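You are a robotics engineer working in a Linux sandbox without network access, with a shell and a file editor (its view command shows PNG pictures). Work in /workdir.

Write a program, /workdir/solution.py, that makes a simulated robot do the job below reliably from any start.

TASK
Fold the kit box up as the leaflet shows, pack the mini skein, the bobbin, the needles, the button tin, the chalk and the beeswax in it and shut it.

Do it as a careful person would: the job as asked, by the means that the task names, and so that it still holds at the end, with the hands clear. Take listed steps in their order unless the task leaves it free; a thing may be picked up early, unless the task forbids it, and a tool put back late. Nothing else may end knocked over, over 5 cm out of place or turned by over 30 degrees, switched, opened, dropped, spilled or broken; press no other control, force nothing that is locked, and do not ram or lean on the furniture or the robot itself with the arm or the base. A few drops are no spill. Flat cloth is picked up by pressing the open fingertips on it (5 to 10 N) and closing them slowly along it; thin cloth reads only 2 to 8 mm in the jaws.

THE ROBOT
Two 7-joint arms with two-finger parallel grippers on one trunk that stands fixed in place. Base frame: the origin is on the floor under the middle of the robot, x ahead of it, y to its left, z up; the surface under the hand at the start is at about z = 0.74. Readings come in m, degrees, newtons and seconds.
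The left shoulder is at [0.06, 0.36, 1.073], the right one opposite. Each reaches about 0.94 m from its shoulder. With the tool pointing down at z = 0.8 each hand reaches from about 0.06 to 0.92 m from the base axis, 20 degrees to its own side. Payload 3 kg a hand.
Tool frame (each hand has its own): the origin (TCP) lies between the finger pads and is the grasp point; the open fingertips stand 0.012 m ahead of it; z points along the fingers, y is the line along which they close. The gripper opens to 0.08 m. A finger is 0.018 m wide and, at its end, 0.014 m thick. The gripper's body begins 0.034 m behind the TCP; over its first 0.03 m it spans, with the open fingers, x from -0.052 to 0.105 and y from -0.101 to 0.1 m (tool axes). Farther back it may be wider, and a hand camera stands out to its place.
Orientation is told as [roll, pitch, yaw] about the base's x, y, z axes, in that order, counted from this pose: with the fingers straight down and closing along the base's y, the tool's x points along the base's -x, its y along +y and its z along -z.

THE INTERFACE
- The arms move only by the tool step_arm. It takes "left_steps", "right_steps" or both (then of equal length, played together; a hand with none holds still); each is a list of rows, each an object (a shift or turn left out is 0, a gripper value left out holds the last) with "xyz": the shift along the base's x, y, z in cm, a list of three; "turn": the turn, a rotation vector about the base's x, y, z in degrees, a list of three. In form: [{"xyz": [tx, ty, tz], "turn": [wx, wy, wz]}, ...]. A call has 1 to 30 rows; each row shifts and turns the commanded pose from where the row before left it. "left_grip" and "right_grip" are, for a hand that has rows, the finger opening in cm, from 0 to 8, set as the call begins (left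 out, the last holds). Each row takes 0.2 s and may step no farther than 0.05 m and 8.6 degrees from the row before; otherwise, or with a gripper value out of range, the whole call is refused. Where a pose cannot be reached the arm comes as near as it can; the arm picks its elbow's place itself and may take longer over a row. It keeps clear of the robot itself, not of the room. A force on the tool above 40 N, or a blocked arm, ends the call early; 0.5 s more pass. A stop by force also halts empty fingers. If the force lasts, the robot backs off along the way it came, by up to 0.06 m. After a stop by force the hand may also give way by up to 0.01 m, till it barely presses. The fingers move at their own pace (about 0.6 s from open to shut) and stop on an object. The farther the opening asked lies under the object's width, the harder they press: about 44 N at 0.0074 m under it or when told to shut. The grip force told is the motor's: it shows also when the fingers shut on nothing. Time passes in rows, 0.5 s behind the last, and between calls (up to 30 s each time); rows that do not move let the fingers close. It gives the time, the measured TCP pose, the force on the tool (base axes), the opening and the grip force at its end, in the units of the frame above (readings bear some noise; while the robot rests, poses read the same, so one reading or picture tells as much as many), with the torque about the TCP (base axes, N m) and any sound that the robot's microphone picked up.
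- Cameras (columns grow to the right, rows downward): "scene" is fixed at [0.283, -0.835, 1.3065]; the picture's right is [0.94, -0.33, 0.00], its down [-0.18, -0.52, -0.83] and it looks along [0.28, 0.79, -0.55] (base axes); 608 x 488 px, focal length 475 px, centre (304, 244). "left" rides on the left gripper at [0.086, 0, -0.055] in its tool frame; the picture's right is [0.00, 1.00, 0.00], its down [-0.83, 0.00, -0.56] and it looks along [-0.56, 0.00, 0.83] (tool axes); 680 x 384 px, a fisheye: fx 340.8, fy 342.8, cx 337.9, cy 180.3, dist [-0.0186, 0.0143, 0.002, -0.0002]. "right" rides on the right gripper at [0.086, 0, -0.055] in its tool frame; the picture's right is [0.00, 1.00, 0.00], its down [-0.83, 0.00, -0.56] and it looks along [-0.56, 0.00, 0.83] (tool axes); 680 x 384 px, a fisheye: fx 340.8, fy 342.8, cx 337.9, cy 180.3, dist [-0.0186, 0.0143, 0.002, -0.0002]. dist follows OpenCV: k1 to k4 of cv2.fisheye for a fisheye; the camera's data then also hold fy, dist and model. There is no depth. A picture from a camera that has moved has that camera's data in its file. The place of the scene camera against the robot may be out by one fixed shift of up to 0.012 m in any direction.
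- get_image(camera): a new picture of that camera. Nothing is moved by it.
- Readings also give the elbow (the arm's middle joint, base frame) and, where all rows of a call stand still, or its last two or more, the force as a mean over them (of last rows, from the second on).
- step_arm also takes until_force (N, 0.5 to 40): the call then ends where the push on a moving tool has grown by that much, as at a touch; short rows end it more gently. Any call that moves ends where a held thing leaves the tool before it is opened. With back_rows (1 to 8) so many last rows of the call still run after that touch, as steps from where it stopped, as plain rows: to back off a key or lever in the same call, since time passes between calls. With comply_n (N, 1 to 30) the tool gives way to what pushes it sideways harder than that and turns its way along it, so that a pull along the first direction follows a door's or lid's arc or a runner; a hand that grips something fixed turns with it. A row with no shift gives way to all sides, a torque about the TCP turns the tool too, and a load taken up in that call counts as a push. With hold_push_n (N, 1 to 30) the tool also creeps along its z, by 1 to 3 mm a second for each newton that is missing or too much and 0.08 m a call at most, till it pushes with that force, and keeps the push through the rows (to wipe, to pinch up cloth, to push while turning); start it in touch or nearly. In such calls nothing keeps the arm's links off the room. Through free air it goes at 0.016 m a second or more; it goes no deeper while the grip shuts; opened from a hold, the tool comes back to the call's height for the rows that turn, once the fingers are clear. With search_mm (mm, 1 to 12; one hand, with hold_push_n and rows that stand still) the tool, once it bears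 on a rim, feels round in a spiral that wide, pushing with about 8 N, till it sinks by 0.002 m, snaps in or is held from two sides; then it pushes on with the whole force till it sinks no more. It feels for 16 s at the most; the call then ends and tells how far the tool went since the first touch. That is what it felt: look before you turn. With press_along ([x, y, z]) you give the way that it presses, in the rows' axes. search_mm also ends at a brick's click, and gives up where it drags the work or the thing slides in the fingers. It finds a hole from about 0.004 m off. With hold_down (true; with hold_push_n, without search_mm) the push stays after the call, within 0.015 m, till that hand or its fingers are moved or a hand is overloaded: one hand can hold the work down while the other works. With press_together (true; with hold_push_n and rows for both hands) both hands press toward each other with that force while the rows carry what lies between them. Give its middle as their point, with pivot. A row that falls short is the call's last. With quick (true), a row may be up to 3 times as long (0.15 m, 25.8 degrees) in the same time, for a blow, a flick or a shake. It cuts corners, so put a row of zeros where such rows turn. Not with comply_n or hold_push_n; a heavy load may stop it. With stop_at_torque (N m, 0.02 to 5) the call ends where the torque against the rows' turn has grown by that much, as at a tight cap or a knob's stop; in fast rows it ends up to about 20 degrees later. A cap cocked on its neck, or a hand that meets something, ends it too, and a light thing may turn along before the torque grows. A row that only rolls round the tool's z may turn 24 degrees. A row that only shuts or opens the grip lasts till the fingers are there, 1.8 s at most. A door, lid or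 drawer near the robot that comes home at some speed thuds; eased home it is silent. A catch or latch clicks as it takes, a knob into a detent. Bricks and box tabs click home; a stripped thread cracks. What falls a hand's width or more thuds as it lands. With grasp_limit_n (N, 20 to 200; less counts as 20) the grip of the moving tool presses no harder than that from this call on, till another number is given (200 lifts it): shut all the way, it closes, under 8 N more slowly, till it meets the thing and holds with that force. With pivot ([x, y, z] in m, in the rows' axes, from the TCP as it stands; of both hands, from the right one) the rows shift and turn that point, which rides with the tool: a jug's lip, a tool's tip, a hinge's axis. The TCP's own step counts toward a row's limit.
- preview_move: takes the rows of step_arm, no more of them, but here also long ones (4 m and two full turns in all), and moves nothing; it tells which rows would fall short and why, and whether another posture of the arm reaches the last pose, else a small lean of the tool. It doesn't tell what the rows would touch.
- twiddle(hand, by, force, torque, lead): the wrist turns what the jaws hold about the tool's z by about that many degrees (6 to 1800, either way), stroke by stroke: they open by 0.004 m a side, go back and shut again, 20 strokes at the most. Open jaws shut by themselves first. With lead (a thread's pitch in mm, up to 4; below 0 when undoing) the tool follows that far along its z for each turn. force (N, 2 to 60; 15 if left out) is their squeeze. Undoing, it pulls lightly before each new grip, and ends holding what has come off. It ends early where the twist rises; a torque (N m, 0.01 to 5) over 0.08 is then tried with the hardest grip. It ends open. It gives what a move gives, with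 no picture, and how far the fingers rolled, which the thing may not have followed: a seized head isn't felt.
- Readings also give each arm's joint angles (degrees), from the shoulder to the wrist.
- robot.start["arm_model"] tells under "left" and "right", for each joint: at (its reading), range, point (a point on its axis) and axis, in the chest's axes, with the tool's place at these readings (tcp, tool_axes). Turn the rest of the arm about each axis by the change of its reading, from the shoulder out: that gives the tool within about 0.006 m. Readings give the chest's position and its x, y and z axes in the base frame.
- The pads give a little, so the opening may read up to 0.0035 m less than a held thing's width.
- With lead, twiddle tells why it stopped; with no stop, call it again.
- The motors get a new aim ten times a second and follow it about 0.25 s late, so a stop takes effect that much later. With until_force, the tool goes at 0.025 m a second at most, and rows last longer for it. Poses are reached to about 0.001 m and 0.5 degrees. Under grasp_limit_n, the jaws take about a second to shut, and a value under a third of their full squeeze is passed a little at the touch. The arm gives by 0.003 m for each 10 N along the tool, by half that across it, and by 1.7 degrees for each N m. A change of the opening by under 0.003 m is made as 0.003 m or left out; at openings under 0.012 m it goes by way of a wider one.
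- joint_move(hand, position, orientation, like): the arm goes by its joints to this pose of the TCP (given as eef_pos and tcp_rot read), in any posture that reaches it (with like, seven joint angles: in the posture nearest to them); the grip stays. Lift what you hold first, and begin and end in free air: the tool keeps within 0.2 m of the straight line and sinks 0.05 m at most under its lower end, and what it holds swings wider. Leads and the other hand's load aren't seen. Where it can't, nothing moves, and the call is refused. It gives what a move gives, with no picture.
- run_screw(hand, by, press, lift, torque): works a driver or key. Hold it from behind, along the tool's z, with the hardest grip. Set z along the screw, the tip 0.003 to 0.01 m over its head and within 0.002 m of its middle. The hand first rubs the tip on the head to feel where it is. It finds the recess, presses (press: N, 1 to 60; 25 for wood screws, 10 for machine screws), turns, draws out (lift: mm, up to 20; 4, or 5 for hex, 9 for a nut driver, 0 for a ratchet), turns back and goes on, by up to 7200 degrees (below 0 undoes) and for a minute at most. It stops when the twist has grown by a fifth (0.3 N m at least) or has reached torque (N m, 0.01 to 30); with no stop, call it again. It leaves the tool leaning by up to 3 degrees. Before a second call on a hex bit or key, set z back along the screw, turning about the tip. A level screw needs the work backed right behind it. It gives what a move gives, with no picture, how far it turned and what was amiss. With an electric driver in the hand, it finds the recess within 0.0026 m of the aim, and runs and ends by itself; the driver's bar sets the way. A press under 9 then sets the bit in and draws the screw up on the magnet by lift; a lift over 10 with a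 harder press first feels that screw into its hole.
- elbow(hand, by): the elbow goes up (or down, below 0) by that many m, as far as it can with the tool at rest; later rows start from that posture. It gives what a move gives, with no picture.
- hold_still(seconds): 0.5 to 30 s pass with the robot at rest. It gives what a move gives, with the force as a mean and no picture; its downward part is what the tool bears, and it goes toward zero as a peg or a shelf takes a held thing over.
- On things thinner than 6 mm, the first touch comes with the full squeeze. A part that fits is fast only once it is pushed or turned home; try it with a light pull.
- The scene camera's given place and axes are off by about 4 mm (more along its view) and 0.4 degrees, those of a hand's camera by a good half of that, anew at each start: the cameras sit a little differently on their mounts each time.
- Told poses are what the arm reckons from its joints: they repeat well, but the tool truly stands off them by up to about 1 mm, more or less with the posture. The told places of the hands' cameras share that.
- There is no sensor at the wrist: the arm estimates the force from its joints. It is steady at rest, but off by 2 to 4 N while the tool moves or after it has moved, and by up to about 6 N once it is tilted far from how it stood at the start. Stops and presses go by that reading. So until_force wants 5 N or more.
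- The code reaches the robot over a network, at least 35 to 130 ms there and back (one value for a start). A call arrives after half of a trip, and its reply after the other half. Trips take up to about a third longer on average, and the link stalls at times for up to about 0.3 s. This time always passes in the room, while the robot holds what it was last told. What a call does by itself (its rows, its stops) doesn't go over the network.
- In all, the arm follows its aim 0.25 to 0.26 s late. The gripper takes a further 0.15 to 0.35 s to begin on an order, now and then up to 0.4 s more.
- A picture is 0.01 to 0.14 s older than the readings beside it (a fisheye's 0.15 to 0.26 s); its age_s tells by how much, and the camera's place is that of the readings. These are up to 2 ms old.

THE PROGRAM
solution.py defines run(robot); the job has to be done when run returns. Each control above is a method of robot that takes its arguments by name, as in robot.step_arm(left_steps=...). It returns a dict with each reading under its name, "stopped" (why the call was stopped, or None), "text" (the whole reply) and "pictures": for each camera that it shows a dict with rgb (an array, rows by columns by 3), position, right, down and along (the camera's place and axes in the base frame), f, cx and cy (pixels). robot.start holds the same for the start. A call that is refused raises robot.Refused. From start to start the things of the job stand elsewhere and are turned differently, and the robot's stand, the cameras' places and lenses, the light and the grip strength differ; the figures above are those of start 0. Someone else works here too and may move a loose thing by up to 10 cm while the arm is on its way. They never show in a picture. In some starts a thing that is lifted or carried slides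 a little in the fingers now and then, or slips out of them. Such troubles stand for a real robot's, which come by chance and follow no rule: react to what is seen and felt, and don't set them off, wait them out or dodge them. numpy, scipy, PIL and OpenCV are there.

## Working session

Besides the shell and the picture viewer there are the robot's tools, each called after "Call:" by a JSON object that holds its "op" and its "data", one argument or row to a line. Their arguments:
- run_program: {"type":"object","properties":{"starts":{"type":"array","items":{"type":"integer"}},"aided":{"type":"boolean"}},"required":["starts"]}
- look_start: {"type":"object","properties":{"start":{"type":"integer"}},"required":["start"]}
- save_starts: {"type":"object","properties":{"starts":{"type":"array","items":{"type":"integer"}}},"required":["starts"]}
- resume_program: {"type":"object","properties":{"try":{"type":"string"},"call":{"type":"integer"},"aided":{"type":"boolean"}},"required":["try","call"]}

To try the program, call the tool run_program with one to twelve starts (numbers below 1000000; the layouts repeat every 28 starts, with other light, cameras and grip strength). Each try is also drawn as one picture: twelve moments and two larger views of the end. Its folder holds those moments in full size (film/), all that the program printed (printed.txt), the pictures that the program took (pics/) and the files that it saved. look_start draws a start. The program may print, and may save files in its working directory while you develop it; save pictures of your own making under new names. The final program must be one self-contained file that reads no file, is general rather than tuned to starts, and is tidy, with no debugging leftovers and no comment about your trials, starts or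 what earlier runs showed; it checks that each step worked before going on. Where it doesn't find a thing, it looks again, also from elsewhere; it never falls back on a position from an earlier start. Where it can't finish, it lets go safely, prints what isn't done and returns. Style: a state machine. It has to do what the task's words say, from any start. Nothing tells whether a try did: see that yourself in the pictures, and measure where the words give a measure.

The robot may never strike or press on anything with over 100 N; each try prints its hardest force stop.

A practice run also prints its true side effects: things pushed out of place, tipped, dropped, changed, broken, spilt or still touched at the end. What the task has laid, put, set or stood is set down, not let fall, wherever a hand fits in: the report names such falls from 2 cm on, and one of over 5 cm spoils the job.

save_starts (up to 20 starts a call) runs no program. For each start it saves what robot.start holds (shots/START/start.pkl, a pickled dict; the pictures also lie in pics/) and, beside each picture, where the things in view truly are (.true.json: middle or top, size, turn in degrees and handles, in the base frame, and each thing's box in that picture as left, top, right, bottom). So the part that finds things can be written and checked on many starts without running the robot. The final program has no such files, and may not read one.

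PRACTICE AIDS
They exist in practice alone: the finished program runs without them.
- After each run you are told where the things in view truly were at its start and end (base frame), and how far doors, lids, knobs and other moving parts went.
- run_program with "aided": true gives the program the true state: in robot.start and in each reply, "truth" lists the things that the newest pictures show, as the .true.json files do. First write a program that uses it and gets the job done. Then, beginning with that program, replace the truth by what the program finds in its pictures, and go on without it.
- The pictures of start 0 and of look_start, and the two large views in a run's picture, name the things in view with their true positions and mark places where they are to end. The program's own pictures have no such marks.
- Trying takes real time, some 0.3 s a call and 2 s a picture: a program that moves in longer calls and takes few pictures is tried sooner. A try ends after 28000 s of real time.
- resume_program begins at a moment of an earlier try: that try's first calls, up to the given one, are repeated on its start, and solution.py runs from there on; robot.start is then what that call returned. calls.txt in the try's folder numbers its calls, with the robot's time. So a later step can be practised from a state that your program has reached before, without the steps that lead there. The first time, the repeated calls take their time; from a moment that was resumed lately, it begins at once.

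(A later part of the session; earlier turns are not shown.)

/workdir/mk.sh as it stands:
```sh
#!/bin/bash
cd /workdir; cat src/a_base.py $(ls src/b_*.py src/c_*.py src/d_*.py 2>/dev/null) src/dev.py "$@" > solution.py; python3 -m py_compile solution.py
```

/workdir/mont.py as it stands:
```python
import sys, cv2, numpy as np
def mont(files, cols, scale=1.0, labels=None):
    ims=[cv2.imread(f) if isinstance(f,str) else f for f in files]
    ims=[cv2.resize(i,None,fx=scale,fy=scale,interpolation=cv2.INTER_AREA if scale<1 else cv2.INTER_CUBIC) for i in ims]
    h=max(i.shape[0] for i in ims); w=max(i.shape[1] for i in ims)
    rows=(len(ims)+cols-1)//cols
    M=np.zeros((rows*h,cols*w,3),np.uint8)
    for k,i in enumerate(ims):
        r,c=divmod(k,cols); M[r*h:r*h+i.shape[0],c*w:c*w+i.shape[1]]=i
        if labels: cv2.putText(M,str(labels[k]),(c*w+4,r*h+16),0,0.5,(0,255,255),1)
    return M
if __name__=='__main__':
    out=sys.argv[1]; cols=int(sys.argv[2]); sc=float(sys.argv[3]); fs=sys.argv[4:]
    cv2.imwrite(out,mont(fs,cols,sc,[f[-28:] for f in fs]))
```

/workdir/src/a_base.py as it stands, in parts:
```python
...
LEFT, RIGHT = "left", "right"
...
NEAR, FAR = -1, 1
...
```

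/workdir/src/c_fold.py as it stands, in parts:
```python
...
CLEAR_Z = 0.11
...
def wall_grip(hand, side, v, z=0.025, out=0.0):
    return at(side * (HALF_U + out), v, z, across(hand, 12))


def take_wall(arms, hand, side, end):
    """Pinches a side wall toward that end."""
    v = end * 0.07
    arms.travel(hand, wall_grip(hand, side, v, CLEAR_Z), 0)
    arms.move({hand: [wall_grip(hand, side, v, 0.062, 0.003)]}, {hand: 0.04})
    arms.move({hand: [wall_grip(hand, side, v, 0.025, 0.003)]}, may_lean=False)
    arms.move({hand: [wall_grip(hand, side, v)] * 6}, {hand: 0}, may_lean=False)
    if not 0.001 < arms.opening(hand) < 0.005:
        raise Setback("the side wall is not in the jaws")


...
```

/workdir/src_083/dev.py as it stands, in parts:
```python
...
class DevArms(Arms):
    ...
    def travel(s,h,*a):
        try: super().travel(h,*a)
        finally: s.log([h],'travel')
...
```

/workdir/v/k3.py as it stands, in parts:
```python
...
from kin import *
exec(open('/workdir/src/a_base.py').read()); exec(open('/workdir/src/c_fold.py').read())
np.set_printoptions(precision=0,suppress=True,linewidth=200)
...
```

```bash
cd /workdir && cat src/dev.py res.py; cat e.py; cat v/fake.py
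```

```text
# ---- dev harness ----
np.set_printoptions(precision=4, suppress=True, linewidth=200)
AB={'left side':'LS','right side':'RS','left front ear':'LFE','right front ear':'RFE','left back ear':'LBE','right back ear':'RBE','front wall':'FW','wall top':'WT','inner wall':'IW','back wall':'BW','lid':'LID','left lid wing':'LW','right lid wing':'RW','lid flap':'FL'}
import sys, builtins
_LOG=open('log.txt','a')
LOUD=False
def dprint(*a):
    builtins.print(*a,file=_LOG,flush=True)
    if LOUD: builtins.print(*a)
_MODEL={'left': {'at': [-13.8, -38.74, 2.68, 157.16, 1.88, 61.6, -12.63], 'range': [[-164.0, 164.0], [-99.0, 99.0], [-164.0, 164.0], [6.0, 174.0], [-164.0, 164.0], [-33.0, 179.0], [-209.0, 119.0]], 'point': [[0.06, 0.36, 0.0], [0.06, 0.36, 0.0], [-0.1321, 0.3128, 0.2465], [-0.0687, 0.3244, 0.298], [0.2997, 0.4041, 0.1877], [0.2997, 0.4041, 0.1877], [0.3855, 0.4233, 0.0807]], 'axis': [[0.0, 0.0, -1.0], [-0.2386, 0.9711, 0.0], [0.6078, 0.1493, -0.7799], [-0.2029, 0.9788, 0.0293], [-0.8581, -0.1921, 0.4762], [-0.2183, 0.9759, 0.0004], [0.0006, -0.0003, 1.0]], 'slides': [False, False, False, False, False, False, False], 'tcp': [0.3855, 0.4234, -0.0193], 'tool_axes': [[-1.0, 0.0004, 0.0006], [0.0004, 1.0, 0.0003], [-0.0006, 0.0003, -1.0]]}, 'right': {'at': [35.13, 10.5, 4.61, 106.44, -0.93, 63.12, 40.11], 'range': [[-164.0, 164.0], [-99.0, 99.0], [-164.0, 164.0], [6.0, 174.0], [-164.0, 164.0], [-33.0, 179.0], [-209.0, 119.0]], 'point': [[0.06, -0.36, 0.0], [0.06, -0.36, 0.0], [0.1071, -0.3269, 0.3107], [0.1694, -0.2749, 0.2957], [0.4608, -0.0314, 0.1956], [0.4608, -0.0314, 0.1956], [0.5281, 0.0253, 0.0885]], 'axis': [[0.0, 0.0, 1.0], [-0.5755, 0.8178, 0.0], [0.149, 0.1048, 0.9833], [-0.6382, 0.7697, 0.0146], [0.6823, 0.5743, -0.4524], [-0.6439, 0.7651, 0.0001], [-0.0004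, -0.0001, -1.0]], 'slides': [False, False, False, False, False, False, False], 'tcp': [0.5281, 0.0252, -0.0115], 'tool_axes': [[-1.0, 0.0004, 0.0004], [0.0004, 1.0, -0.0001], [-0.0004, -0.0001, -1.0]]}}
class DevArms(Arms):
    def __init__(s,robot):
        robot.start.setdefault('arm_model',_MODEL); s.T={}; s.n=0; s.A={}; s.quiet=False; s.shown={}; super().__init__(robot); s.upd(robot.start)
    def upd(s,r):
        for t in r.get('truth',[]) or []:
            s.T[t['name']]=t
            k=t['name'][8:]
            if k in AB: s.A[AB[k]]=t['now']
    def call(s,name,**a):
        s.n+=1; r=super().call(name,**a); s.upd(r); return r
    def true_frame(s):
        b=s.T['kit box']; return Frame(b['centre'][0],b['centre'][1],b['yaw']%360-180)
    def state(s,all=False):
        if 'kit box' not in s.T: return ''
        b=s.T['kit box']; c=s.frame.from_base(b['centre'])*1000
        ch={k:round(v) for k,v in s.A.items() if all or round(v)!=s.shown.get(k,0)}; s.shown.update(ch)
        return f" | {c[0]:.0f},{c[1]:.0f} y{b['yaw']%360-180-s.frame.yaw:.0f}"+(f" t{b['tilt']}" if b['tilt'] else '')+' '+' '.join(f'{k}={v}' for k,v in ch.items())
    def log(s,hs=HANDS,tag=''):
        fr=sys._getframe(2)
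        while fr.f_code.co_name in('set_grip','move','wait','creep'): fr=fr.f_back
        m=f"#{s.n} {tag or fr.f_code.co_name[:10]}"
        f=lambda a,d=0:','.join(f'{x:.{d}f}' for x in a)
        for h in hs:
            m+=f" {h[0].upper()} {f(s.pose(h)[0]*1000)} F{f(s.force(h))}"+(f" w{s.opening(h)*1000:.1f}" if 0.0003<s.opening(h)<0.079 else '')
            m+=f" s{s.swivel(h):.0f}"
            if h==LEFT and s.reply['left_elbow'][1]>0.385: m+=f" EL{s.reply['left_elbow'][1]:.2f}"
        if s.reply['stopped']: m+=' STOP '+str(s.reply['stopped'])[:80]
        for l in s.reply['text'].split('\n'):
            if not l.startswith(('t:','left_','right_','chest','stopped in','stops so far')) and 'joints allow' not in l and l.strip(): m+=' ['+l[:200]+']'
        dprint(f"{s.reply['t']:.0f}s "+m+s.state())
    def move(s,paths,*a,tag='',**k):
        try: super().move(paths,*a,**k)
        finally: s.log(paths,tag)
    def travel(s,h,*a):
        try: super().travel(h,*a)
        finally: s.log([h],'travel')
    def wait(s,t):
        super().wait(t); s.log()
    def pic(s,c):
        r=s.call('get_image',camera=c); dprint('   pic',c,s.state(True)); return r['pictures'][c]
LONG={'RS':'near wall','LS':'far wall','RFE':'near front ear','LFE':'far front ear','RBE':'near back ear','LBE':'far back ear','FW':'front wall','WT':'wall top','IW':'inner wall','BW':'back wall','LID':'lid','RW':'near wing','LW':'far wing','FL':'flap'}
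import time, pickle
class DevEyes(Eyes):
    def report(s,tag):
        a=s.arms; m=f'   == {tag} #{a.n} ({s.box.frame.x:.3f},{s.box.frame.y:.3f},{s.box.frame.yaw:.1f}) q={s.q:.2f}'
        if 'kit box' in a.T:
            t=a.true_frame(); m+=f' err {(s.box.frame.x-t.x)*1e3:.1f},{(s.box.frame.y-t.y)*1e3:.1f},{s.box.frame.yaw-t.yaw:.1f}'
        m+=' '+' '.join(f'{k}={s.box.angles[n]:.0f}'+(f'/{a.A[k]:.0f}' if k in a.A else '') for k,n in LONG.items() if s.box.angles[n] or abs(a.A.get(k,0))>1)
        dprint(m)
    q=0
    def refit(s,*x):
        b,s.q=super().refit(*x); return b,s.q
    def track_box(s,*x):
        t=time.process_time()
        try: return super().track_box(*x)
        finally: s.report(f'track {time.process_time()-t:.1f}s')
    def survey(s):
        super().survey(); s.report('survey'); dprint('   table',s.table.edge,s.table.end,len(s.table.obstacles),{h:(m*1e3).round(1) for h,m in s.mounts.items()})
    def note_things(s,p):
        f=super().note_things(p); T=s.arms.T
        dprint('   things',' '.join(f"{n[:4]}"+(f"({(t.place[0]-T[n]['centre'][0])*1e3:.0f},{(t.place[1]-T[n]['centre'][1])*1e3:.0f})" if n in T else f"{t.place.round(3)}")+f"m{t.misfit*1e3:.1f}" for n,t in f.items()))
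        return f
_Arms,_Eyes=Arms,Eyes
Arms,Eyes=DevArms,DevEyes
def print(*a):
    builtins.print(*a); dprint('***',*a)
def save(j,tag):
    e=j.eyes; pickle.dump(dict(mounts=e.mounts,tc=e.table_colours,frame=(j.arms.frame.x,j.arms.frame.y,j.arms.frame.yaw),angles=e.box.angles,things={n:tuple(t) for n,t in e.things.items()},table=e.table and e.table.__dict__,packed=j.packed,latched=j.latched),open(f'state_{j.arms.n:03d}_{tag}.pkl','wb'))
def load(j,d):
    e=j.eyes; e.mounts=d['mounts']; e.table_colours=d['tc']; j.arms.frame=Frame(*d['frame']); e.box=Box(j.arms.frame,d['angles']); e.things={n:Thing(*t) for n,t in d['things'].items()}
    e.table=Table.__new__(Table); e.table.__dict__=d['table']; j.packed=d['packed']; j.latched=d['latched']
STATES=['survey','place_blank','fold_sides','fold_front_ears','fold_front','fold_back','fold_wings','pack','shut']
class Stop(Exception): pass
STOP=None; RESUME=None; MAXSET=6
def wrap(name):
    f=getattr(Job,name)
    def g(j):
        dprint(f'=== {name} #{j.arms.n}'); save(j,name)
        if name==STOP or j.setbacks>=MAXSET: raise Stop
        try: return f(j)
        except Setback: j.setbacks+=1; raise
    setattr(Job,name,g)
for _n in STATES: wrap(_n)
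Job.setbacks=0
def run(robot):
    j=Job(robot)
    try:
        if RESUME:
            import base64,zlib
            load(j,pickle.loads(zlib.decompress(base64.b64decode(RESUME[1])))); j.arms.n=RESUME[2]; j.run(getattr(j,RESUME[0]))
        else: j.run(j.survey)
    except Stop: print('stopped')
    print('END',j.arms.state(True))
# usage: res.py runs/X/state_NNN_name.pkl [extra python lines] -> e.py, builds solution
import sys,zlib,base64,re,os
f=sys.argv[1]; n,name=re.match(r'state_(\d+)_(\w+)\.pkl',os.path.basename(f)).groups()
open('/workdir/e.py','w').write(f"RESUME=({name!r},{base64.b64encode(zlib.compress(open(f,'rb').read()))!r},{int(n)})\n"+'\n'.join(sys.argv[2:])+'\n')
os.system('/workdir/mk.sh e.py'); print('resume at call',int(n))
MAXSET=5
"""kinematic dry run: python3 v/fake.py layout [layout..]  (v = verbose)"""
import sys,glob,pickle,time; sys.path.insert(0,'/workdir')
exec(''.join(open(f).read() for f in sorted(glob.glob('/workdir/src/[abcd]_*.py'))))
np.set_printoptions(precision=3,suppress=True,linewidth=200)
LAY=pickle.load(open('/workdir/v/layouts.pkl','rb'))
def rod(ax,a):
    K=np.zeros((7,3,3)); K[:,0,1]=-ax[:,2];K[:,0,2]=ax[:,1];K[:,1,0]=ax[:,2];K[:,1,2]=-ax[:,0];K[:,2,0]=-ax[:,1];K[:,2,1]=ax[:,0]
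    return np.eye(3)+np.sin(a)[:,None,None]*K+(1-np.cos(a))[:,None,None]*K@K
def cross(a,b): return np.array([a[1]*b[2]-a[2]*b[1],a[2]*b[0]-a[0]*b[2],a[0]*b[1]-a[1]*b[0]])
def fk(c,q):
    T=rod(c.axes/np.linalg.norm(c.axes,axis=1)[:,None],np.radians(q-c.rest)); R=np.eye(3); t=np.zeros(3); P=[];A=[]
    for p,a,j in zip(c.points,c.axes,T):
        P.append(R@p+t);A.append(R@a); t=t+R@(p-j@p); R=R@j
    return R@c.tcp+t,R@c.rotation,np.array(P),np.array(A)
def swv(P):
    d=P[5]-P[1]; l=cross([0,0,1],d); u=cross(d,l); o=P[3]-P[1]
    return np.degrees(np.arctan2(o@l/np.linalg.norm(l),o@u/np.linalg.norm(u)))
def track(c,q,p,R):
    for _ in range(12):
        t,Rt,P,A=fk(c,q); E=R@Rt.T; e=np.r_[p-t,0.15*np.array([E[2,1]-E[1,2],E[0,2]-E[2,0],E[1,0]-E[0,1]])]
        if np.linalg.norm(e)<2e-4: break
        J=np.r_[np.cross(A,t-P).T,0.3*A.T]
        for _ in range(2):
            dq=np.degrees(J.T@np.linalg.solve(J@J.T+1e-5*np.eye(6),e)); out=(q+dq<c.limits[0])|(q+dq>c.limits[1])
            if not out.any(): break
            J[:,out]=0
        q=np.clip(q+dq*min(1,15/np.abs(dq).max()),*c.limits)
    return q,np.linalg.norm(e),(t,Rt,P,A)
S12=np.linspace(0,1,8)[:,None]
def spheres(k):
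    t,R,P,A=k; z=R[:,2]
    parts=((P[3],P[5],0.065),(P[6]-z*0.15,P[6]+z*0.01,0.052),(P[5],P[6]-z*0.107,0.055),(t-z*0.065-R[:,1]*0.07,t-z*0.065+R[:,1]*0.07,0.035),(t-z*0.055+R[:,0]*0.086,t-z*0.08+R[:,0]*0.03,0.022))
    return np.vstack([a+(b-a)*S12 for a,b,r in parts]),np.repeat([r for *_,r in parts],8)
NM=['fore','flange','wrist','hand','cam']
class Fake:
    class Refused(Exception): pass
    def __init__(s,lay):
        s.start=pickle.load(open(f'/workdir/shots/{lay}/start.pkl','rb')); s.c={h:Chain(s.start,h) for h in HANDS}
        s.q={h:np.array(s.start[h+'_joint angles']) for h in HANDS}; s.k={h:fk(s.c[h],s.q[h]) for h in HANDS}
        s.cmd={h:s.k[h][:2] for h in HANDS}; s.w=dict.fromkeys(HANDS,0.08); s.t=0; s.stats={}; s.want=0.003
    def who(s):
        fr=sys._getframe(2); names=[]
        while fr:
            names.append((fr.f_code.co_name,fr.f_lineno)); fr=fr.f_back
        n=[x for x,_ in names if x not in('step_arm','joint_move','call','move','creep','set_grip','travel','wait','note','<module>','main')]
        st=[x for x in n if x in('survey','place_blank','fold_sides','fold_front_ears','fold_front','fold_back','fold_wings','pack','shut')]
        return (st[-1] if st else '')+'.'+n[0]
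    def note(s,w,hs,err):
        d=s.stats.setdefault(w,dict(gap=(9,''),el=0,err={},lim={},sw={}))
        (a,ra),(b,rb)=spheres(s.k[LEFT]),spheres(s.k[RIGHT]); D=np.linalg.norm(a[:,None]-b,axis=2)-ra[:,None]-rb
        i,j=np.unravel_index(D.argmin(),D.shape); d['gap']=min(d['gap'],(D[i,j],NM[i//8]+'/'+NM[j//8])); d['el']=max(d['el'],s.k[LEFT][2][3][1])
        for h in hs:
            m=np.minimum(s.q[h]-s.c[h].limits[0],s.c[h].limits[1]-s.q[h]); d['lim'][h]=min(d['lim'].get(h,(999,0)),(m.min(),m.argmin()+1))
            d['err'][h]=max(d['err'].get(h,0),err.get(h,0)); d['sw'][h]=swv(s.k[h][2])
    def reply(s):
        r=dict(s.start); r.update(stopped=None,text='click',t=s.t)
        for h in HANDS:
            p,R=s.cmd[h]; r[h+'_eef_pos']=p; r[h+'_tcp_rot']=Rotation.from_matrix(R@DOWN).as_euler('xyz',degrees=True); r[h+'_joint angles']=s.q[h]
            r[h+'_gripper_width']=s.w[h]; r[h+'_ft_force']=[-25*OWN_SIDE[h],0,0]
        return r
    def step_arm(s,**a):
        hs=[h for h in HANDS if h+'_steps' in a]; w=s.who()
        assert len({len(a[h+'_steps']) for h in hs})==1 and len(a[hs[0]+'_steps'])<=30
        for h in HANDS:
            if h+'_grip' in a:
                assert 0<=a[h+'_grip']<=8.0001,a[h+'_grip']
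                s.w[h]=a[h+'_grip']/100
                if s.w[h]<0.006: s.w[h]=0.009 if 'front' in w.split('.')[1] and h==LEFT else s.want if w.endswith('pick') else 0.003
        for k in range(len(a[hs[0]+'_steps'])):
            err={}; s.t+=0.2
            for h in hs:
                row=a[h+'_steps'][k]; assert np.linalg.norm(row['xyz'])<=5 and np.linalg.norm(row['turn'])<=8.6
                s.cmd[h]=s.cmd[h][0]+np.array(row['xyz'])/100,Rotation.from_rotvec(row['turn'],degrees=True).as_matrix()@s.cmd[h][1]
                s.q[h],err[h],s.k[h]=track(s.c[h],s.q[h],*s.cmd[h])
            s.note(w,hs,err)
        if 'c' in sys.argv: print(w,' '.join(f'{h[0]} s{swv(s.k[h][2]):.0f}' for h in hs))
        s.t+=0.6; return s.reply()
    def joint_move(s,hand,position,orientation,like):
        s.cmd[hand]=np.array(position),turn('xyz',orientation)@DOWN; w=s.who(); q0=s.q[hand]
        for f in np.linspace(0,1,10):
            s.q[hand]=q0+(np.array(like)-q0)*f; s.k[hand]=fk(s.c[hand],s.q[hand]); s.note(w+'*',[hand],{})
        s.t+=2.5; return s.reply()
    def hold_still(s,seconds): s.t+=seconds; return s.reply()
    def get_image(s,camera): r=s.reply(); return r
class FakeEyes(Eyes):
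    def picture(s,h): return None
    def survey(s):
        s.overlook(); L=LAY[s.lay]; s.box=Box(Frame(*L['frame']),{}); s.arms.frame=s.box.frame

        go_home(s.arms); s.table=Table.__new__(Table); s.table.__dict__=L['table']; s.true={t[0]:Thing(*t) for t in L['things']}; s.note_things([]); s.arms.turning_y=s.table.end-0.15
    def note_things(s,p): s.things.update({n:t for n,t in s.true.items() if n not in J.packed}); return dict(s.true)
    def track_box(s,p,d=()): s.box=Box(s.arms.frame,s.box.angles); return True
Eyes=FakeEyes
def check(s): s.eyes.find_box()
Job.check_contents=check
_pick=pick; _pull=pull_in
def pick(arms,g,width):
    arms.robot.want=width; _pick(arms,g,width); R=arms.aimed(LEFT)[1]
    if R[2,2]>-0.999: print('  lean',np.degrees(np.arcsin(R[2,:2])).round(),'w',width,'z',arms.aimed(LEFT)[0][2].round(4))
def pull_in(arms,thing,yaw,room): _pull(arms,thing,yaw,room); J.eyes.true[thing.name]=thing._replace(place=thing.place-PULL*heading(yaw)); print('  pull',thing.name,yaw)
_solve=Chain.solve
def solve(s,t,R,sw):
    q=_solve(s,t,R,sw)
    if q is None: print('  NOSOL',t,Rotation.from_matrix(R@DOWN).as_euler('xyz',degrees=True),sw)
    return q
Chain.solve=solve
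_eased=Chain.eased; EAS={}
def eased(s,tip,R):
    R2=_eased(s,tip,R); a=np.degrees(Rotation.from_matrix(R2@R.T).magnitude())
    if a>0.5:
        fr=sys._getframe(1)
        while fr.f_code.co_name in ('tcp_for','rows','move','travel','creep','set_grip','fly','eased','<listcomp>','<dictcomp>'): fr=fr.f_back
        k=(fr.f_code.co_name,'L' if s.points[0][1]>0 else 'R',round(tip[2]-TABLE_Z,2)); EAS[k]=max(EAS.get(k,0),round(a))
    return R2
Chain.eased=eased
def main():
    global J
    for lay in [int(x) for x in sys.argv[1:] if x.isdigit()]:
        r=Fake(lay); FakeEyes.lay=lay; J=Job(r); J.run(J.survey); print(f'=== layout {lay} t={r.t:.0f}')
        for w,d in r.stats.items():
            bad=d['gap'][0]<(0.006 if 'wings.lift' in w else 0.02) or d['el']>0.42 or max(d['err'].values())>0.001 or min(d['lim'].values())[0]<2.5
            if bad or 'v' in sys.argv:
                print(f"  {w:32s} gap {d['gap'][0]*1e3:.0f} {d['gap'][1]} el {d['el']:.2f} "+' '.join(f"{h[0].upper()}: q{d['lim'][h][1]} {d['lim'][h][0]:.0f} e{d['err'][h]*1e3:.0f} s{d['sw'][h]:.0f}" for h in d['lim']))
main()
if 'e' in sys.argv: print(*[f'{k[0]} {k[1]} z{k[2]} {v}' for k,v in sorted(EAS.items())],sep='; ')
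```

```bash
cd /workdir && python3 - <<'E'
p='src/c_fold.py'; s=open(p).read()
s=s.replace("arms.travel(hand, wall_grip(hand, side, v, CLEAR_Z), 0)","arms.travel(hand, wall_grip(hand, side, v, CLEAR_Z), -15 if (hand, side) == (RIGHT, FAR) else 0)")
open(p,'w').write(s)
p='src/dev.py'; s=open(p).read()
s=s.replace("j.packed=d['packed']; j.latched=d['latched']","j.packed=d['packed']; j.latched=d['latched']; j.arms.turning_y=e.table.end-0.15")
open(p,'w').write(s)
E
python3 v/fake.py 3 8 16 17 0 && printf 'MAXSET=4\n' > e.py && ./mk.sh e.py
```

```text
The box is folded, packed and shut.
=== layout 3 t=672
  lean [ 7. -2.] w 0.034641016151377546 z 0.0065
The box is folded, packed and shut.
=== layout 8 t=668
  pull chalk 90
The box is folded, packed and shut.
=== layout 16 t=685
  lean [-8. -1.] w 0.03370912528670956 z 0.0065
  lean [15.  0.] w 0.034641016151377546 z 0.0065
The box is folded, packed and shut.
=== layout 17 t=670
  pull needles 90
The box is folded, packed and shut.
=== layout 0 t=685
```

Call:
{"op": "run_program", "data": {
  "starts": [31],
  "aided": true
}}

```text
start 31: the program ran to its end; ended at 737 s after 388 calls; force stops 0; side effects: none; picture: runs/085_start31/film.png
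truly, at the start (base frame, m): kit box middle [0.449, -0.016, 0.741], turned -170.0 degrees; mini skein middle [0.423, 0.367, 0.75], turned -1.0 degrees; kit box inside top [0.45, -0.018, 0.743], turned -170.0 degrees; bobbin middle [0.57, 0.231, 0.75], turned -42.0 degrees; needles middle [0.495, 0.485, 0.748], turned -17.0 degrees; button tin middle [0.612, 0.448, 0.749], turned 16.0 degrees; chalk middle [0.524, 0.372, 0.748], turned -34.0 degrees; beeswax middle [0.42, 0.254, 0.748], turned -168.0 degrees; kit box left side middle [0.576, 0.007, 0.741], turned to 0.0 degrees (shut 90.0, open 0.0); kit box left front ear middle [0.552, 0.137, 0.741], turned to -0.0 degrees (shut 90.0, open 0.0); kit box front wall middle [0.426, 0.115, 0.741], turned to -0.0 degrees (shut 90.0, open 0.0); kit box left back ear middle [0.599, -0.124, 0.741], turned to 0.0 degrees (shut 90.0, open 0.0); kit box back wall middle [0.473, -0.148, 0.741], turned to -0.0 degrees (shut 90.0, open 0.0); kit box wall top middle [0.42, 0.144, 0.741], turned to -0.0 degrees (shut 90.0, open 0.0); kit box leaflet middle [0.801, 0.019, 0.873], turned -90.0 degrees; kit box inner wall middle [0.415, 0.173, 0.741], turned to 0.0 degrees (shut 90.0, open 0.0)
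truly, at the end (base frame, m): kit box wall top middle [0.499, -0.006, 0.795], turned to 81.2 degrees (shut 90.0, open 0.0); kit box front wall middle [0.499, -0.002, 0.768], turned to 89.5 degrees (shut 90.0, open 0.0); kit box inner wall middle [0.499, -0.01, 0.769], turned to 98.0 degrees (shut 90.0, open 0.0); kit box lid middle [0.501, -0.116, 0.791], turned to 94.1 degrees (shut 90.0, open 0.0); kit box left side middle [0.602, -0.108, 0.768], turned to 89.8 degrees (shut 90.0, open 0.0); kit box right lid wing middle [0.406, -0.115, 0.77], turned to 96.5 degrees (shut 90.0, open 0.0); kit box right side middle [0.399, -0.111, 0.768], turned to 89.6 degrees (shut 90.0, open 0.0); kit box back wall middle [0.502, -0.217, 0.768], turned to 87.7 degrees (shut 90.0, open 0.0); kit box leaflet middle [0.801, 0.019, 0.873], turned -90.0 degrees; drilled block middle [0.395, -0.835, 0.752], turned -90.0 degrees
truly, parts that move: kit box left side turns from 90 (shut) to 0 (open) degrees: 0 at the start, 0 to 149.4 on the way, 89.8 at the end; kit box left front ear turns from 90 (shut) to 0 (open) degrees: -0 at the start, -34 to 163.5 on the way, 89.6 at the end; kit box front wall turns from 90 (shut) to 0 (open) degrees: -0 at the start, -0 to 90.9 on the way, 89.5 at the end; kit box left back ear turns from 90 (shut) to 0 (open) degrees: 0 at the start, -34.5 to 154.1 on the way, 89.5 at the end; kit box back wall turns from 90 (shut) to 0 (open) degrees: -0 at the start, -0.5 to 90.5 on the way, 87.7 at the end; kit box wall top turns from 90 (shut) to 0 (open) degrees: -0 at the start, -0 to 97.4 on the way, 81.2 at the end; kit box inner wall turns from 90 (shut) to 0 (open) degrees: 0 at the start, 0 to 106.4 on the way, 98 at the end; kit box right back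 ear turns from 90 (shut) to 0 (open) degrees: 0 at the start, -32.6 to 162.8 on the way, 89.5 at the end
The box is folded, packed and shut.
END  | 0,3 y-0 LS=90 LFE=90 FW=90 LBE=90 BW=88 WT=81 IW=98 RBE=90 RS=90 RW=96 RFE=90 FL=86 LID=94 LW=95
```

View /workdir/runs/085_start31/film.png

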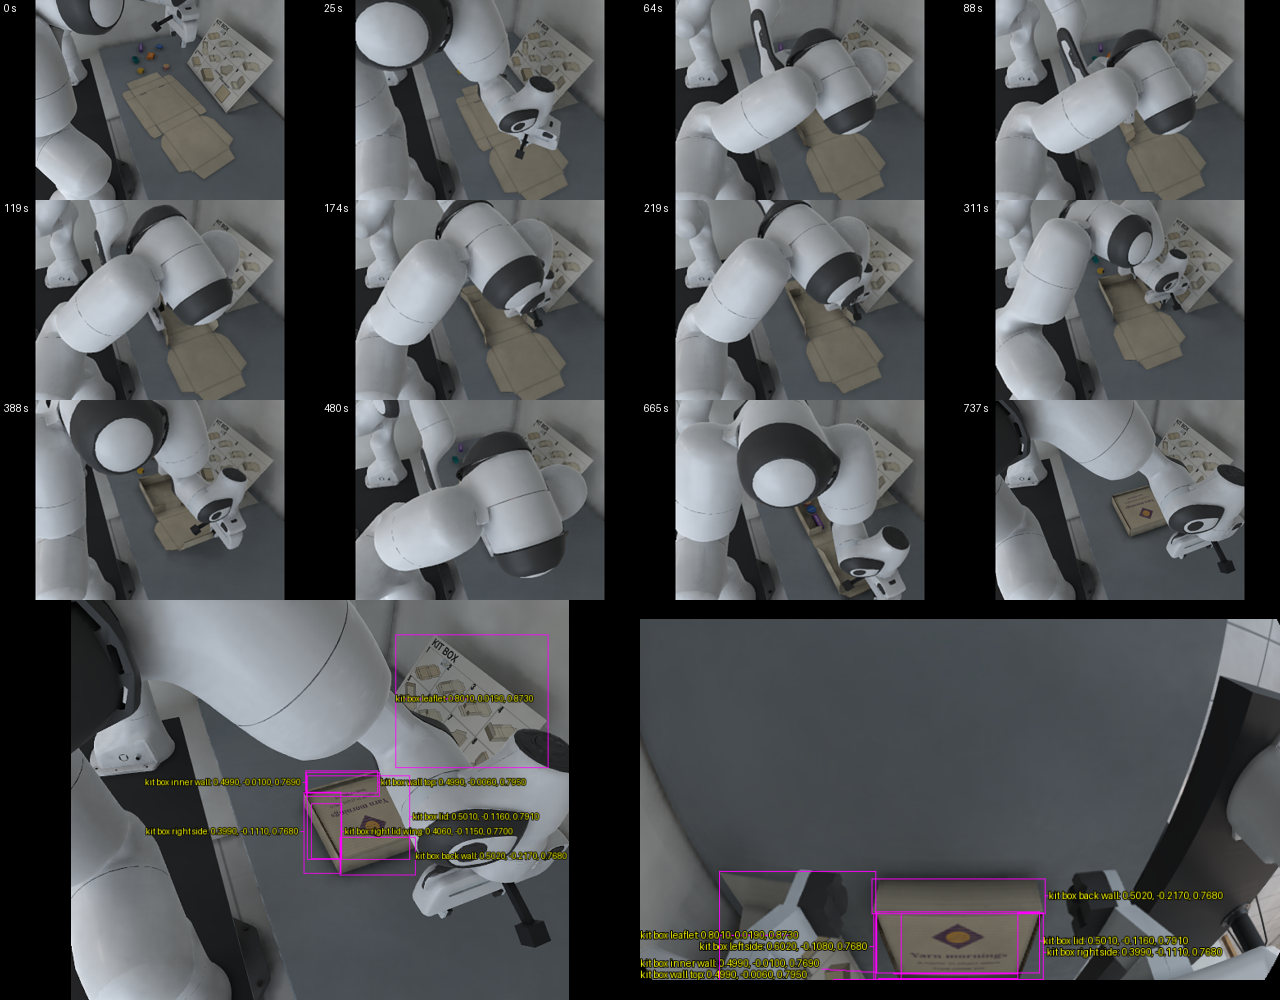

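```bash
cd /workdir && cp -r src src_085 && grep -E '==|\*\*\*|things|table|STOP|\[' runs/085_start31/log.txt | cut -c1-200
```

```text
=== survey #0
   things need(0,-0)m1.2 mini(-1,0)m1.5 bobb(0,-2)m0.5 butt(-1,-1)m0.4 bees(-1,-1)m0.9 chal(0,-1)m1.6
   == survey #11 (0.450,-0.018,10.3) q=0.00 err 0.5,-1.7,0.3 
   table 0.23400000000000012 0.5800000000000012 14819 {'left': array([1.2, 1.8, 2.5, 1. , 0.2, 6.2]), 'right': array([ 1.1, -0.3,  0.9, -2.4, -2. , -0.2])}
=== place_blank #11
   == track 0.1s #14 (0.449,-0.018,10.3) q=0.96 err 0.2,-2.1,0.3 
=== place_blank #18
   == track 0.1s #23 (0.484,-0.106,2.5) q=0.95 err -0.7,-1.7,-0.5 
=== place_blank #27
   == track 0.1s #32 (0.480,-0.101,1.3) q=0.95 err -1.0,-2.2,0.3 
=== fold_sides #32
   == track 0.1s #35 (0.480,-0.101,1.3) q=0.95 err -1.2,-2.2,0.3 RS=4/0 LS=2/0
=== fold_sides #53
   == track 0.2s #58 (0.479,-0.102,1.1) q=0.92 err 0.0,-2.1,0.1 RS=88/89 LS=1/-0 RFE=0/-16 RBE=0/-16
=== fold_sides #76
   == track 0.2s #81 (0.481,-0.103,1.3) q=0.88 err -1.0,-2.3,0.3 RS=89/89 LS=88/89 RFE=0/-16 LFE=0/-16 RBE=0/-16 LBE=0/-17
=== fold_front_ears #81
   == track 0.2s #84 (0.481,-0.103,1.2) q=0.94 err -1.0,-1.9,0.2 RS=88/89 LS=88/89 RFE=-17/-16 LFE=-16/-16 RBE=0/-16 LBE=0/-17
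=== fold_front_ears #109
   == track 0.2s #114 (0.499,-0.070,-0.1) q=0.93 err -0.9,-1.9,-0.1 RS=90/89 LS=89/89 RFE=92/90 LFE=92/94 RBE=0/-16 LBE=0/-17
=== fold_front #114
   == track 0.3s #117 (0.499,-0.070,-0.1) q=0.95 err -0.8,-1.9,-0.1 RS=90/89 LS=89/89 RFE=91/90 LFE=92/94 RBE=0/-16 LBE=0/-17 FW=4/0 WT=-5/0 IW=-5/-0
284s #146 latch_fron L 56,103,11 F-10,4,26 w9.2 s-10 [heard: click, click] | 0,1 y0 WT=80 IW=100
=== fold_front #151
   == track 0.2s #156 (0.477,0.029,0.4) q=0.98 err -1.2,-3.4,0.4 RS=90/89 LS=90/90 RFE=91/90 LFE=92/90 RBE=0/-16 LBE=0/-17 FW=85/90 WT=81/80 IW=98/99
=== fold_back #156
   == track 0.2s #159 (0.477,0.029,0.4) q=0.99 err -0.9,-3.4,0.4 RS=90/89 LS=90/90 RFE=91/90 LFE=92/90 RBE=4/-16 LBE=4/-17 FW=84/90 WT=81/80 IW=98/99
=== fold_back #171
   == track 0.2s #176 (0.478,0.028,0.7) q=0.99 err -1.0,-3.1,-0.3 RS=90/89 LS=90/90 RFE=91/90 LFE=92/90 RBE=6/-16 LBE=92/88 FW=84/90 WT=81/80 IW=98/99
=== fold_back #188
   == track 0.2s #193 (0.479,0.029,1.2) q=0.99 err -0.8,-2.7,0.2 RS=91/90 LS=90/90 RFE=91/90 LFE=92/90 RBE=92/94 LBE=92/88 FW=85/90 WT=80/80 IW=98/99
=== fold_back #209
   == track 0.2s #214 (0.480,0.028,1.4) q=1.00 err 0.2,-3.6,0.4 RS=91/90 LS=90/90 RFE=91/90 LFE=92/90 RBE=92/94 LBE=91/88 FW=86/90 WT=80/80 IW=98/99 BW=3/-0 FL=50/47
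   == track 0.2s #217 (0.480,0.028,1.5) q=1.00 err 0.2,-3.7,0.5 RS=91/90 LS=90/90 RFE=91/90 LFE=92/90 RBE=93/94 LBE=91/88 FW=84/90 WT=79/80 IW=98/99 BW=3/-0 FL=49/47
=== fold_wings #217
   == track 0.3s #220 (0.480,0.028,1.4) q=0.99 err 0.3,-3.7,0.4 RS=90/90 LS=90/90 RFE=91/90 LFE=92/90 RBE=93/94 LBE=91/88 FW=85/90 WT=79/80 IW=98/99 BW=3/-0 RW=0/1 LW=0/1 FL=49/47
=== fold_wings #235
   == track 0.3s #240 (0.481,0.030,1.1) q=0.99 err -0.2,-3.2,0.1 RS=91/90 LS=89/90 RFE=91/90 LFE=92/90 RBE=93/94 LBE=91/88 FW=84/90 WT=79/80 IW=98/99 BW=0/0 RW=98/97 LW=-1/-0 FL=49/47
=== fold_wings #255
   == track 0.3s #260 (0.481,0.029,1.4) q=0.99 err -0.7,-3.0,0.4 RS=91/90 LS=90/90 RFE=91/90 LFE=92/90 RBE=92/94 LBE=90/88 FW=85/90 WT=78/80 IW=98/99 BW=0/0 RW=98/97 LW=96/96 FL=49/47
   == track 0.2s #269 (0.499,-0.112,0.6) q=1.00 err -0.5,-2.6,-0.4 RS=91/90 LS=90/90 RFE=91/90 LFE=92/90 RBE=92/93 LBE=89/88 FW=84/90 WT=78/81 IW=98/98 BW=0/0 RW=98/97 LW=96/96 FL=49/47
=== pack #269
   things bees(-1,-4)m1.0 butt(2,-3)m1.5 chal(1,-3)m0.7 mini(-0,-2)m1.4
   == track 0.1s #280 (0.500,-0.111,0.4) q=1.00 err 0.3,-2.3,-0.6 RS=91/90 LS=91/90 RFE=91/90 LFE=92/90 RBE=91/93 LBE=89/88 FW=84/90 WT=78/81 IW=98/98 BW=1/0 RW=99/97 LW=96/96 FL=48/47
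=== pack #283
   things bees(-2,-3)m0.7 bobb(-1,-4)m0.2
   == track 0.1s #294 (0.500,-0.111,0.4) q=1.00 err 0.4,-2.3,-0.6 RS=91/90 LS=91/90 RFE=91/90 LFE=92/90 RBE=91/93 LBE=89/88 FW=84/90 WT=78/81 IW=98/98 BW=0/0 RW=99/97 LW=96/96 FL=48/47
=== pack #297
   things butt(1,-1)m0.2 need(-0,-0)m0.4
   == track 0.1s #308 (0.500,-0.111,0.4) q=1.00 err 0.4,-2.2,-0.6 RS=91/90 LS=91/90 RFE=91/90 LFE=92/90 RBE=91/93 LBE=89/88 FW=84/90 WT=78/81 IW=98/98 BW=1/0 RW=99/97 LW=97/96 FL=48/47
=== pack #311
   things butt(1,-4)m0.2
   == track 0.1s #322 (0.501,-0.111,0.4) q=1.00 err 0.6,-2.3,-0.6 RS=91/90 LS=91/90 RFE=91/90 LFE=92/90 RBE=91/93 LBE=89/88 FW=84/90 WT=78/81 IW=98/98 BW=0/0 RW=99/97 LW=96/96 FL=48/47
=== pack #325
   things bees(-1,-3)m2.1 chal(-2,-3)m0.6
   == track 0.1s #336 (0.500,-0.111,0.4) q=1.00 err 0.4,-2.5,-0.6 RS=91/90 LS=91/90 RFE=91/90 LFE=92/90 RBE=91/93 LBE=89/88 FW=84/90 WT=78/81 IW=98/98 BW=1/0 RW=99/97 LW=96/96 FL=48/47
=== pack #339
   things bees(-0,-3)m0.5
   == track 0.1s #350 (0.500,-0.111,0.4) q=1.00 err 0.4,-2.4,-0.6 RS=91/90 LS=91/90 RFE=91/90 LFE=92/90 RBE=90/93 LBE=89/88 FW=84/90 WT=78/81 IW=98/98 BW=1/0 RW=99/97 LW=96/96 FL=48/47
=== pack #353
   == track 0.2s #357 (0.499,-0.112,0.5) q=0.99 err -0.5,-2.7,-0.5 RS=91/90 LS=90/90 RFE=91/90 LFE=92/90 RBE=90/93 LBE=88/88 FW=84/90 WT=78/81 IW=98/98 BW=0/0 RW=98/97 LW=96/96 FL=49/47
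=== shut #360
   == track 0.3s #364 (0.499,-0.112,0.6) q=0.99 err -0.7,-2.7,-0.4 RS=91/90 LS=90/90 RFE=91/90 LFE=92/90 RBE=89/93 LBE=86/88 FW=84/90 WT=77/81 IW=98/98 BW=1/0 LID=-0/0 RW=98/97 LW=96/96 FL=49/47
   == track 0.2s #373 (0.500,-0.112,0.5) q=1.00 err 0.2,-2.2,-0.5 RS=91/90 LS=90/90 RFE=91/90 LFE=92/90 RBE=89/93 LBE=86/88 FW=84/90 WT=77/81 IW=98/98 BW=30/0 LID=-1/4 RW=99/97 LW=97/96 FL=49/48
=== shut #385
   == track 0.3s #388 (0.501,-0.112,1.0) q=0.99 err -0.4,-3.0,0.0 RS=91/90 LS=90/90 RFE=91/90 LFE=92/90 RBE=89/90 LBE=85/90 FW=84/90 WT=77/81 IW=98/98 BW=86/88 LID=90/94 RW=99/96 LW=97/95 FL=88/86
*** The box is folded, packed and shut.
*** END  | 0,3 y-0 LS=90 LFE=90 FW=90 LBE=90 BW=88 WT=81 IW=98 RBE=90 RS=90 RW=96 RFE=90 FL=86 LID=94 LW=95
```

```bash
cd /workdir && ls runs/085_start31/pics | grep png | tail -14; du -sh runs; df -h . | tail -1; python3 mont.py /tmp/m.png 2 1 $(ls runs/085_start31/pics/*.png | tail -7)
```

```text
368_right.png
374_left.png
382_right.png
389_left.png
397_right.png
403_left.png
404_right.png
406_left.png
407_right.png
410_left.png
411_right.png
421_right.png
436_left.png
437_right.png
423M	runs
/dev/vda        252G  1.9G   80G   3% /
```

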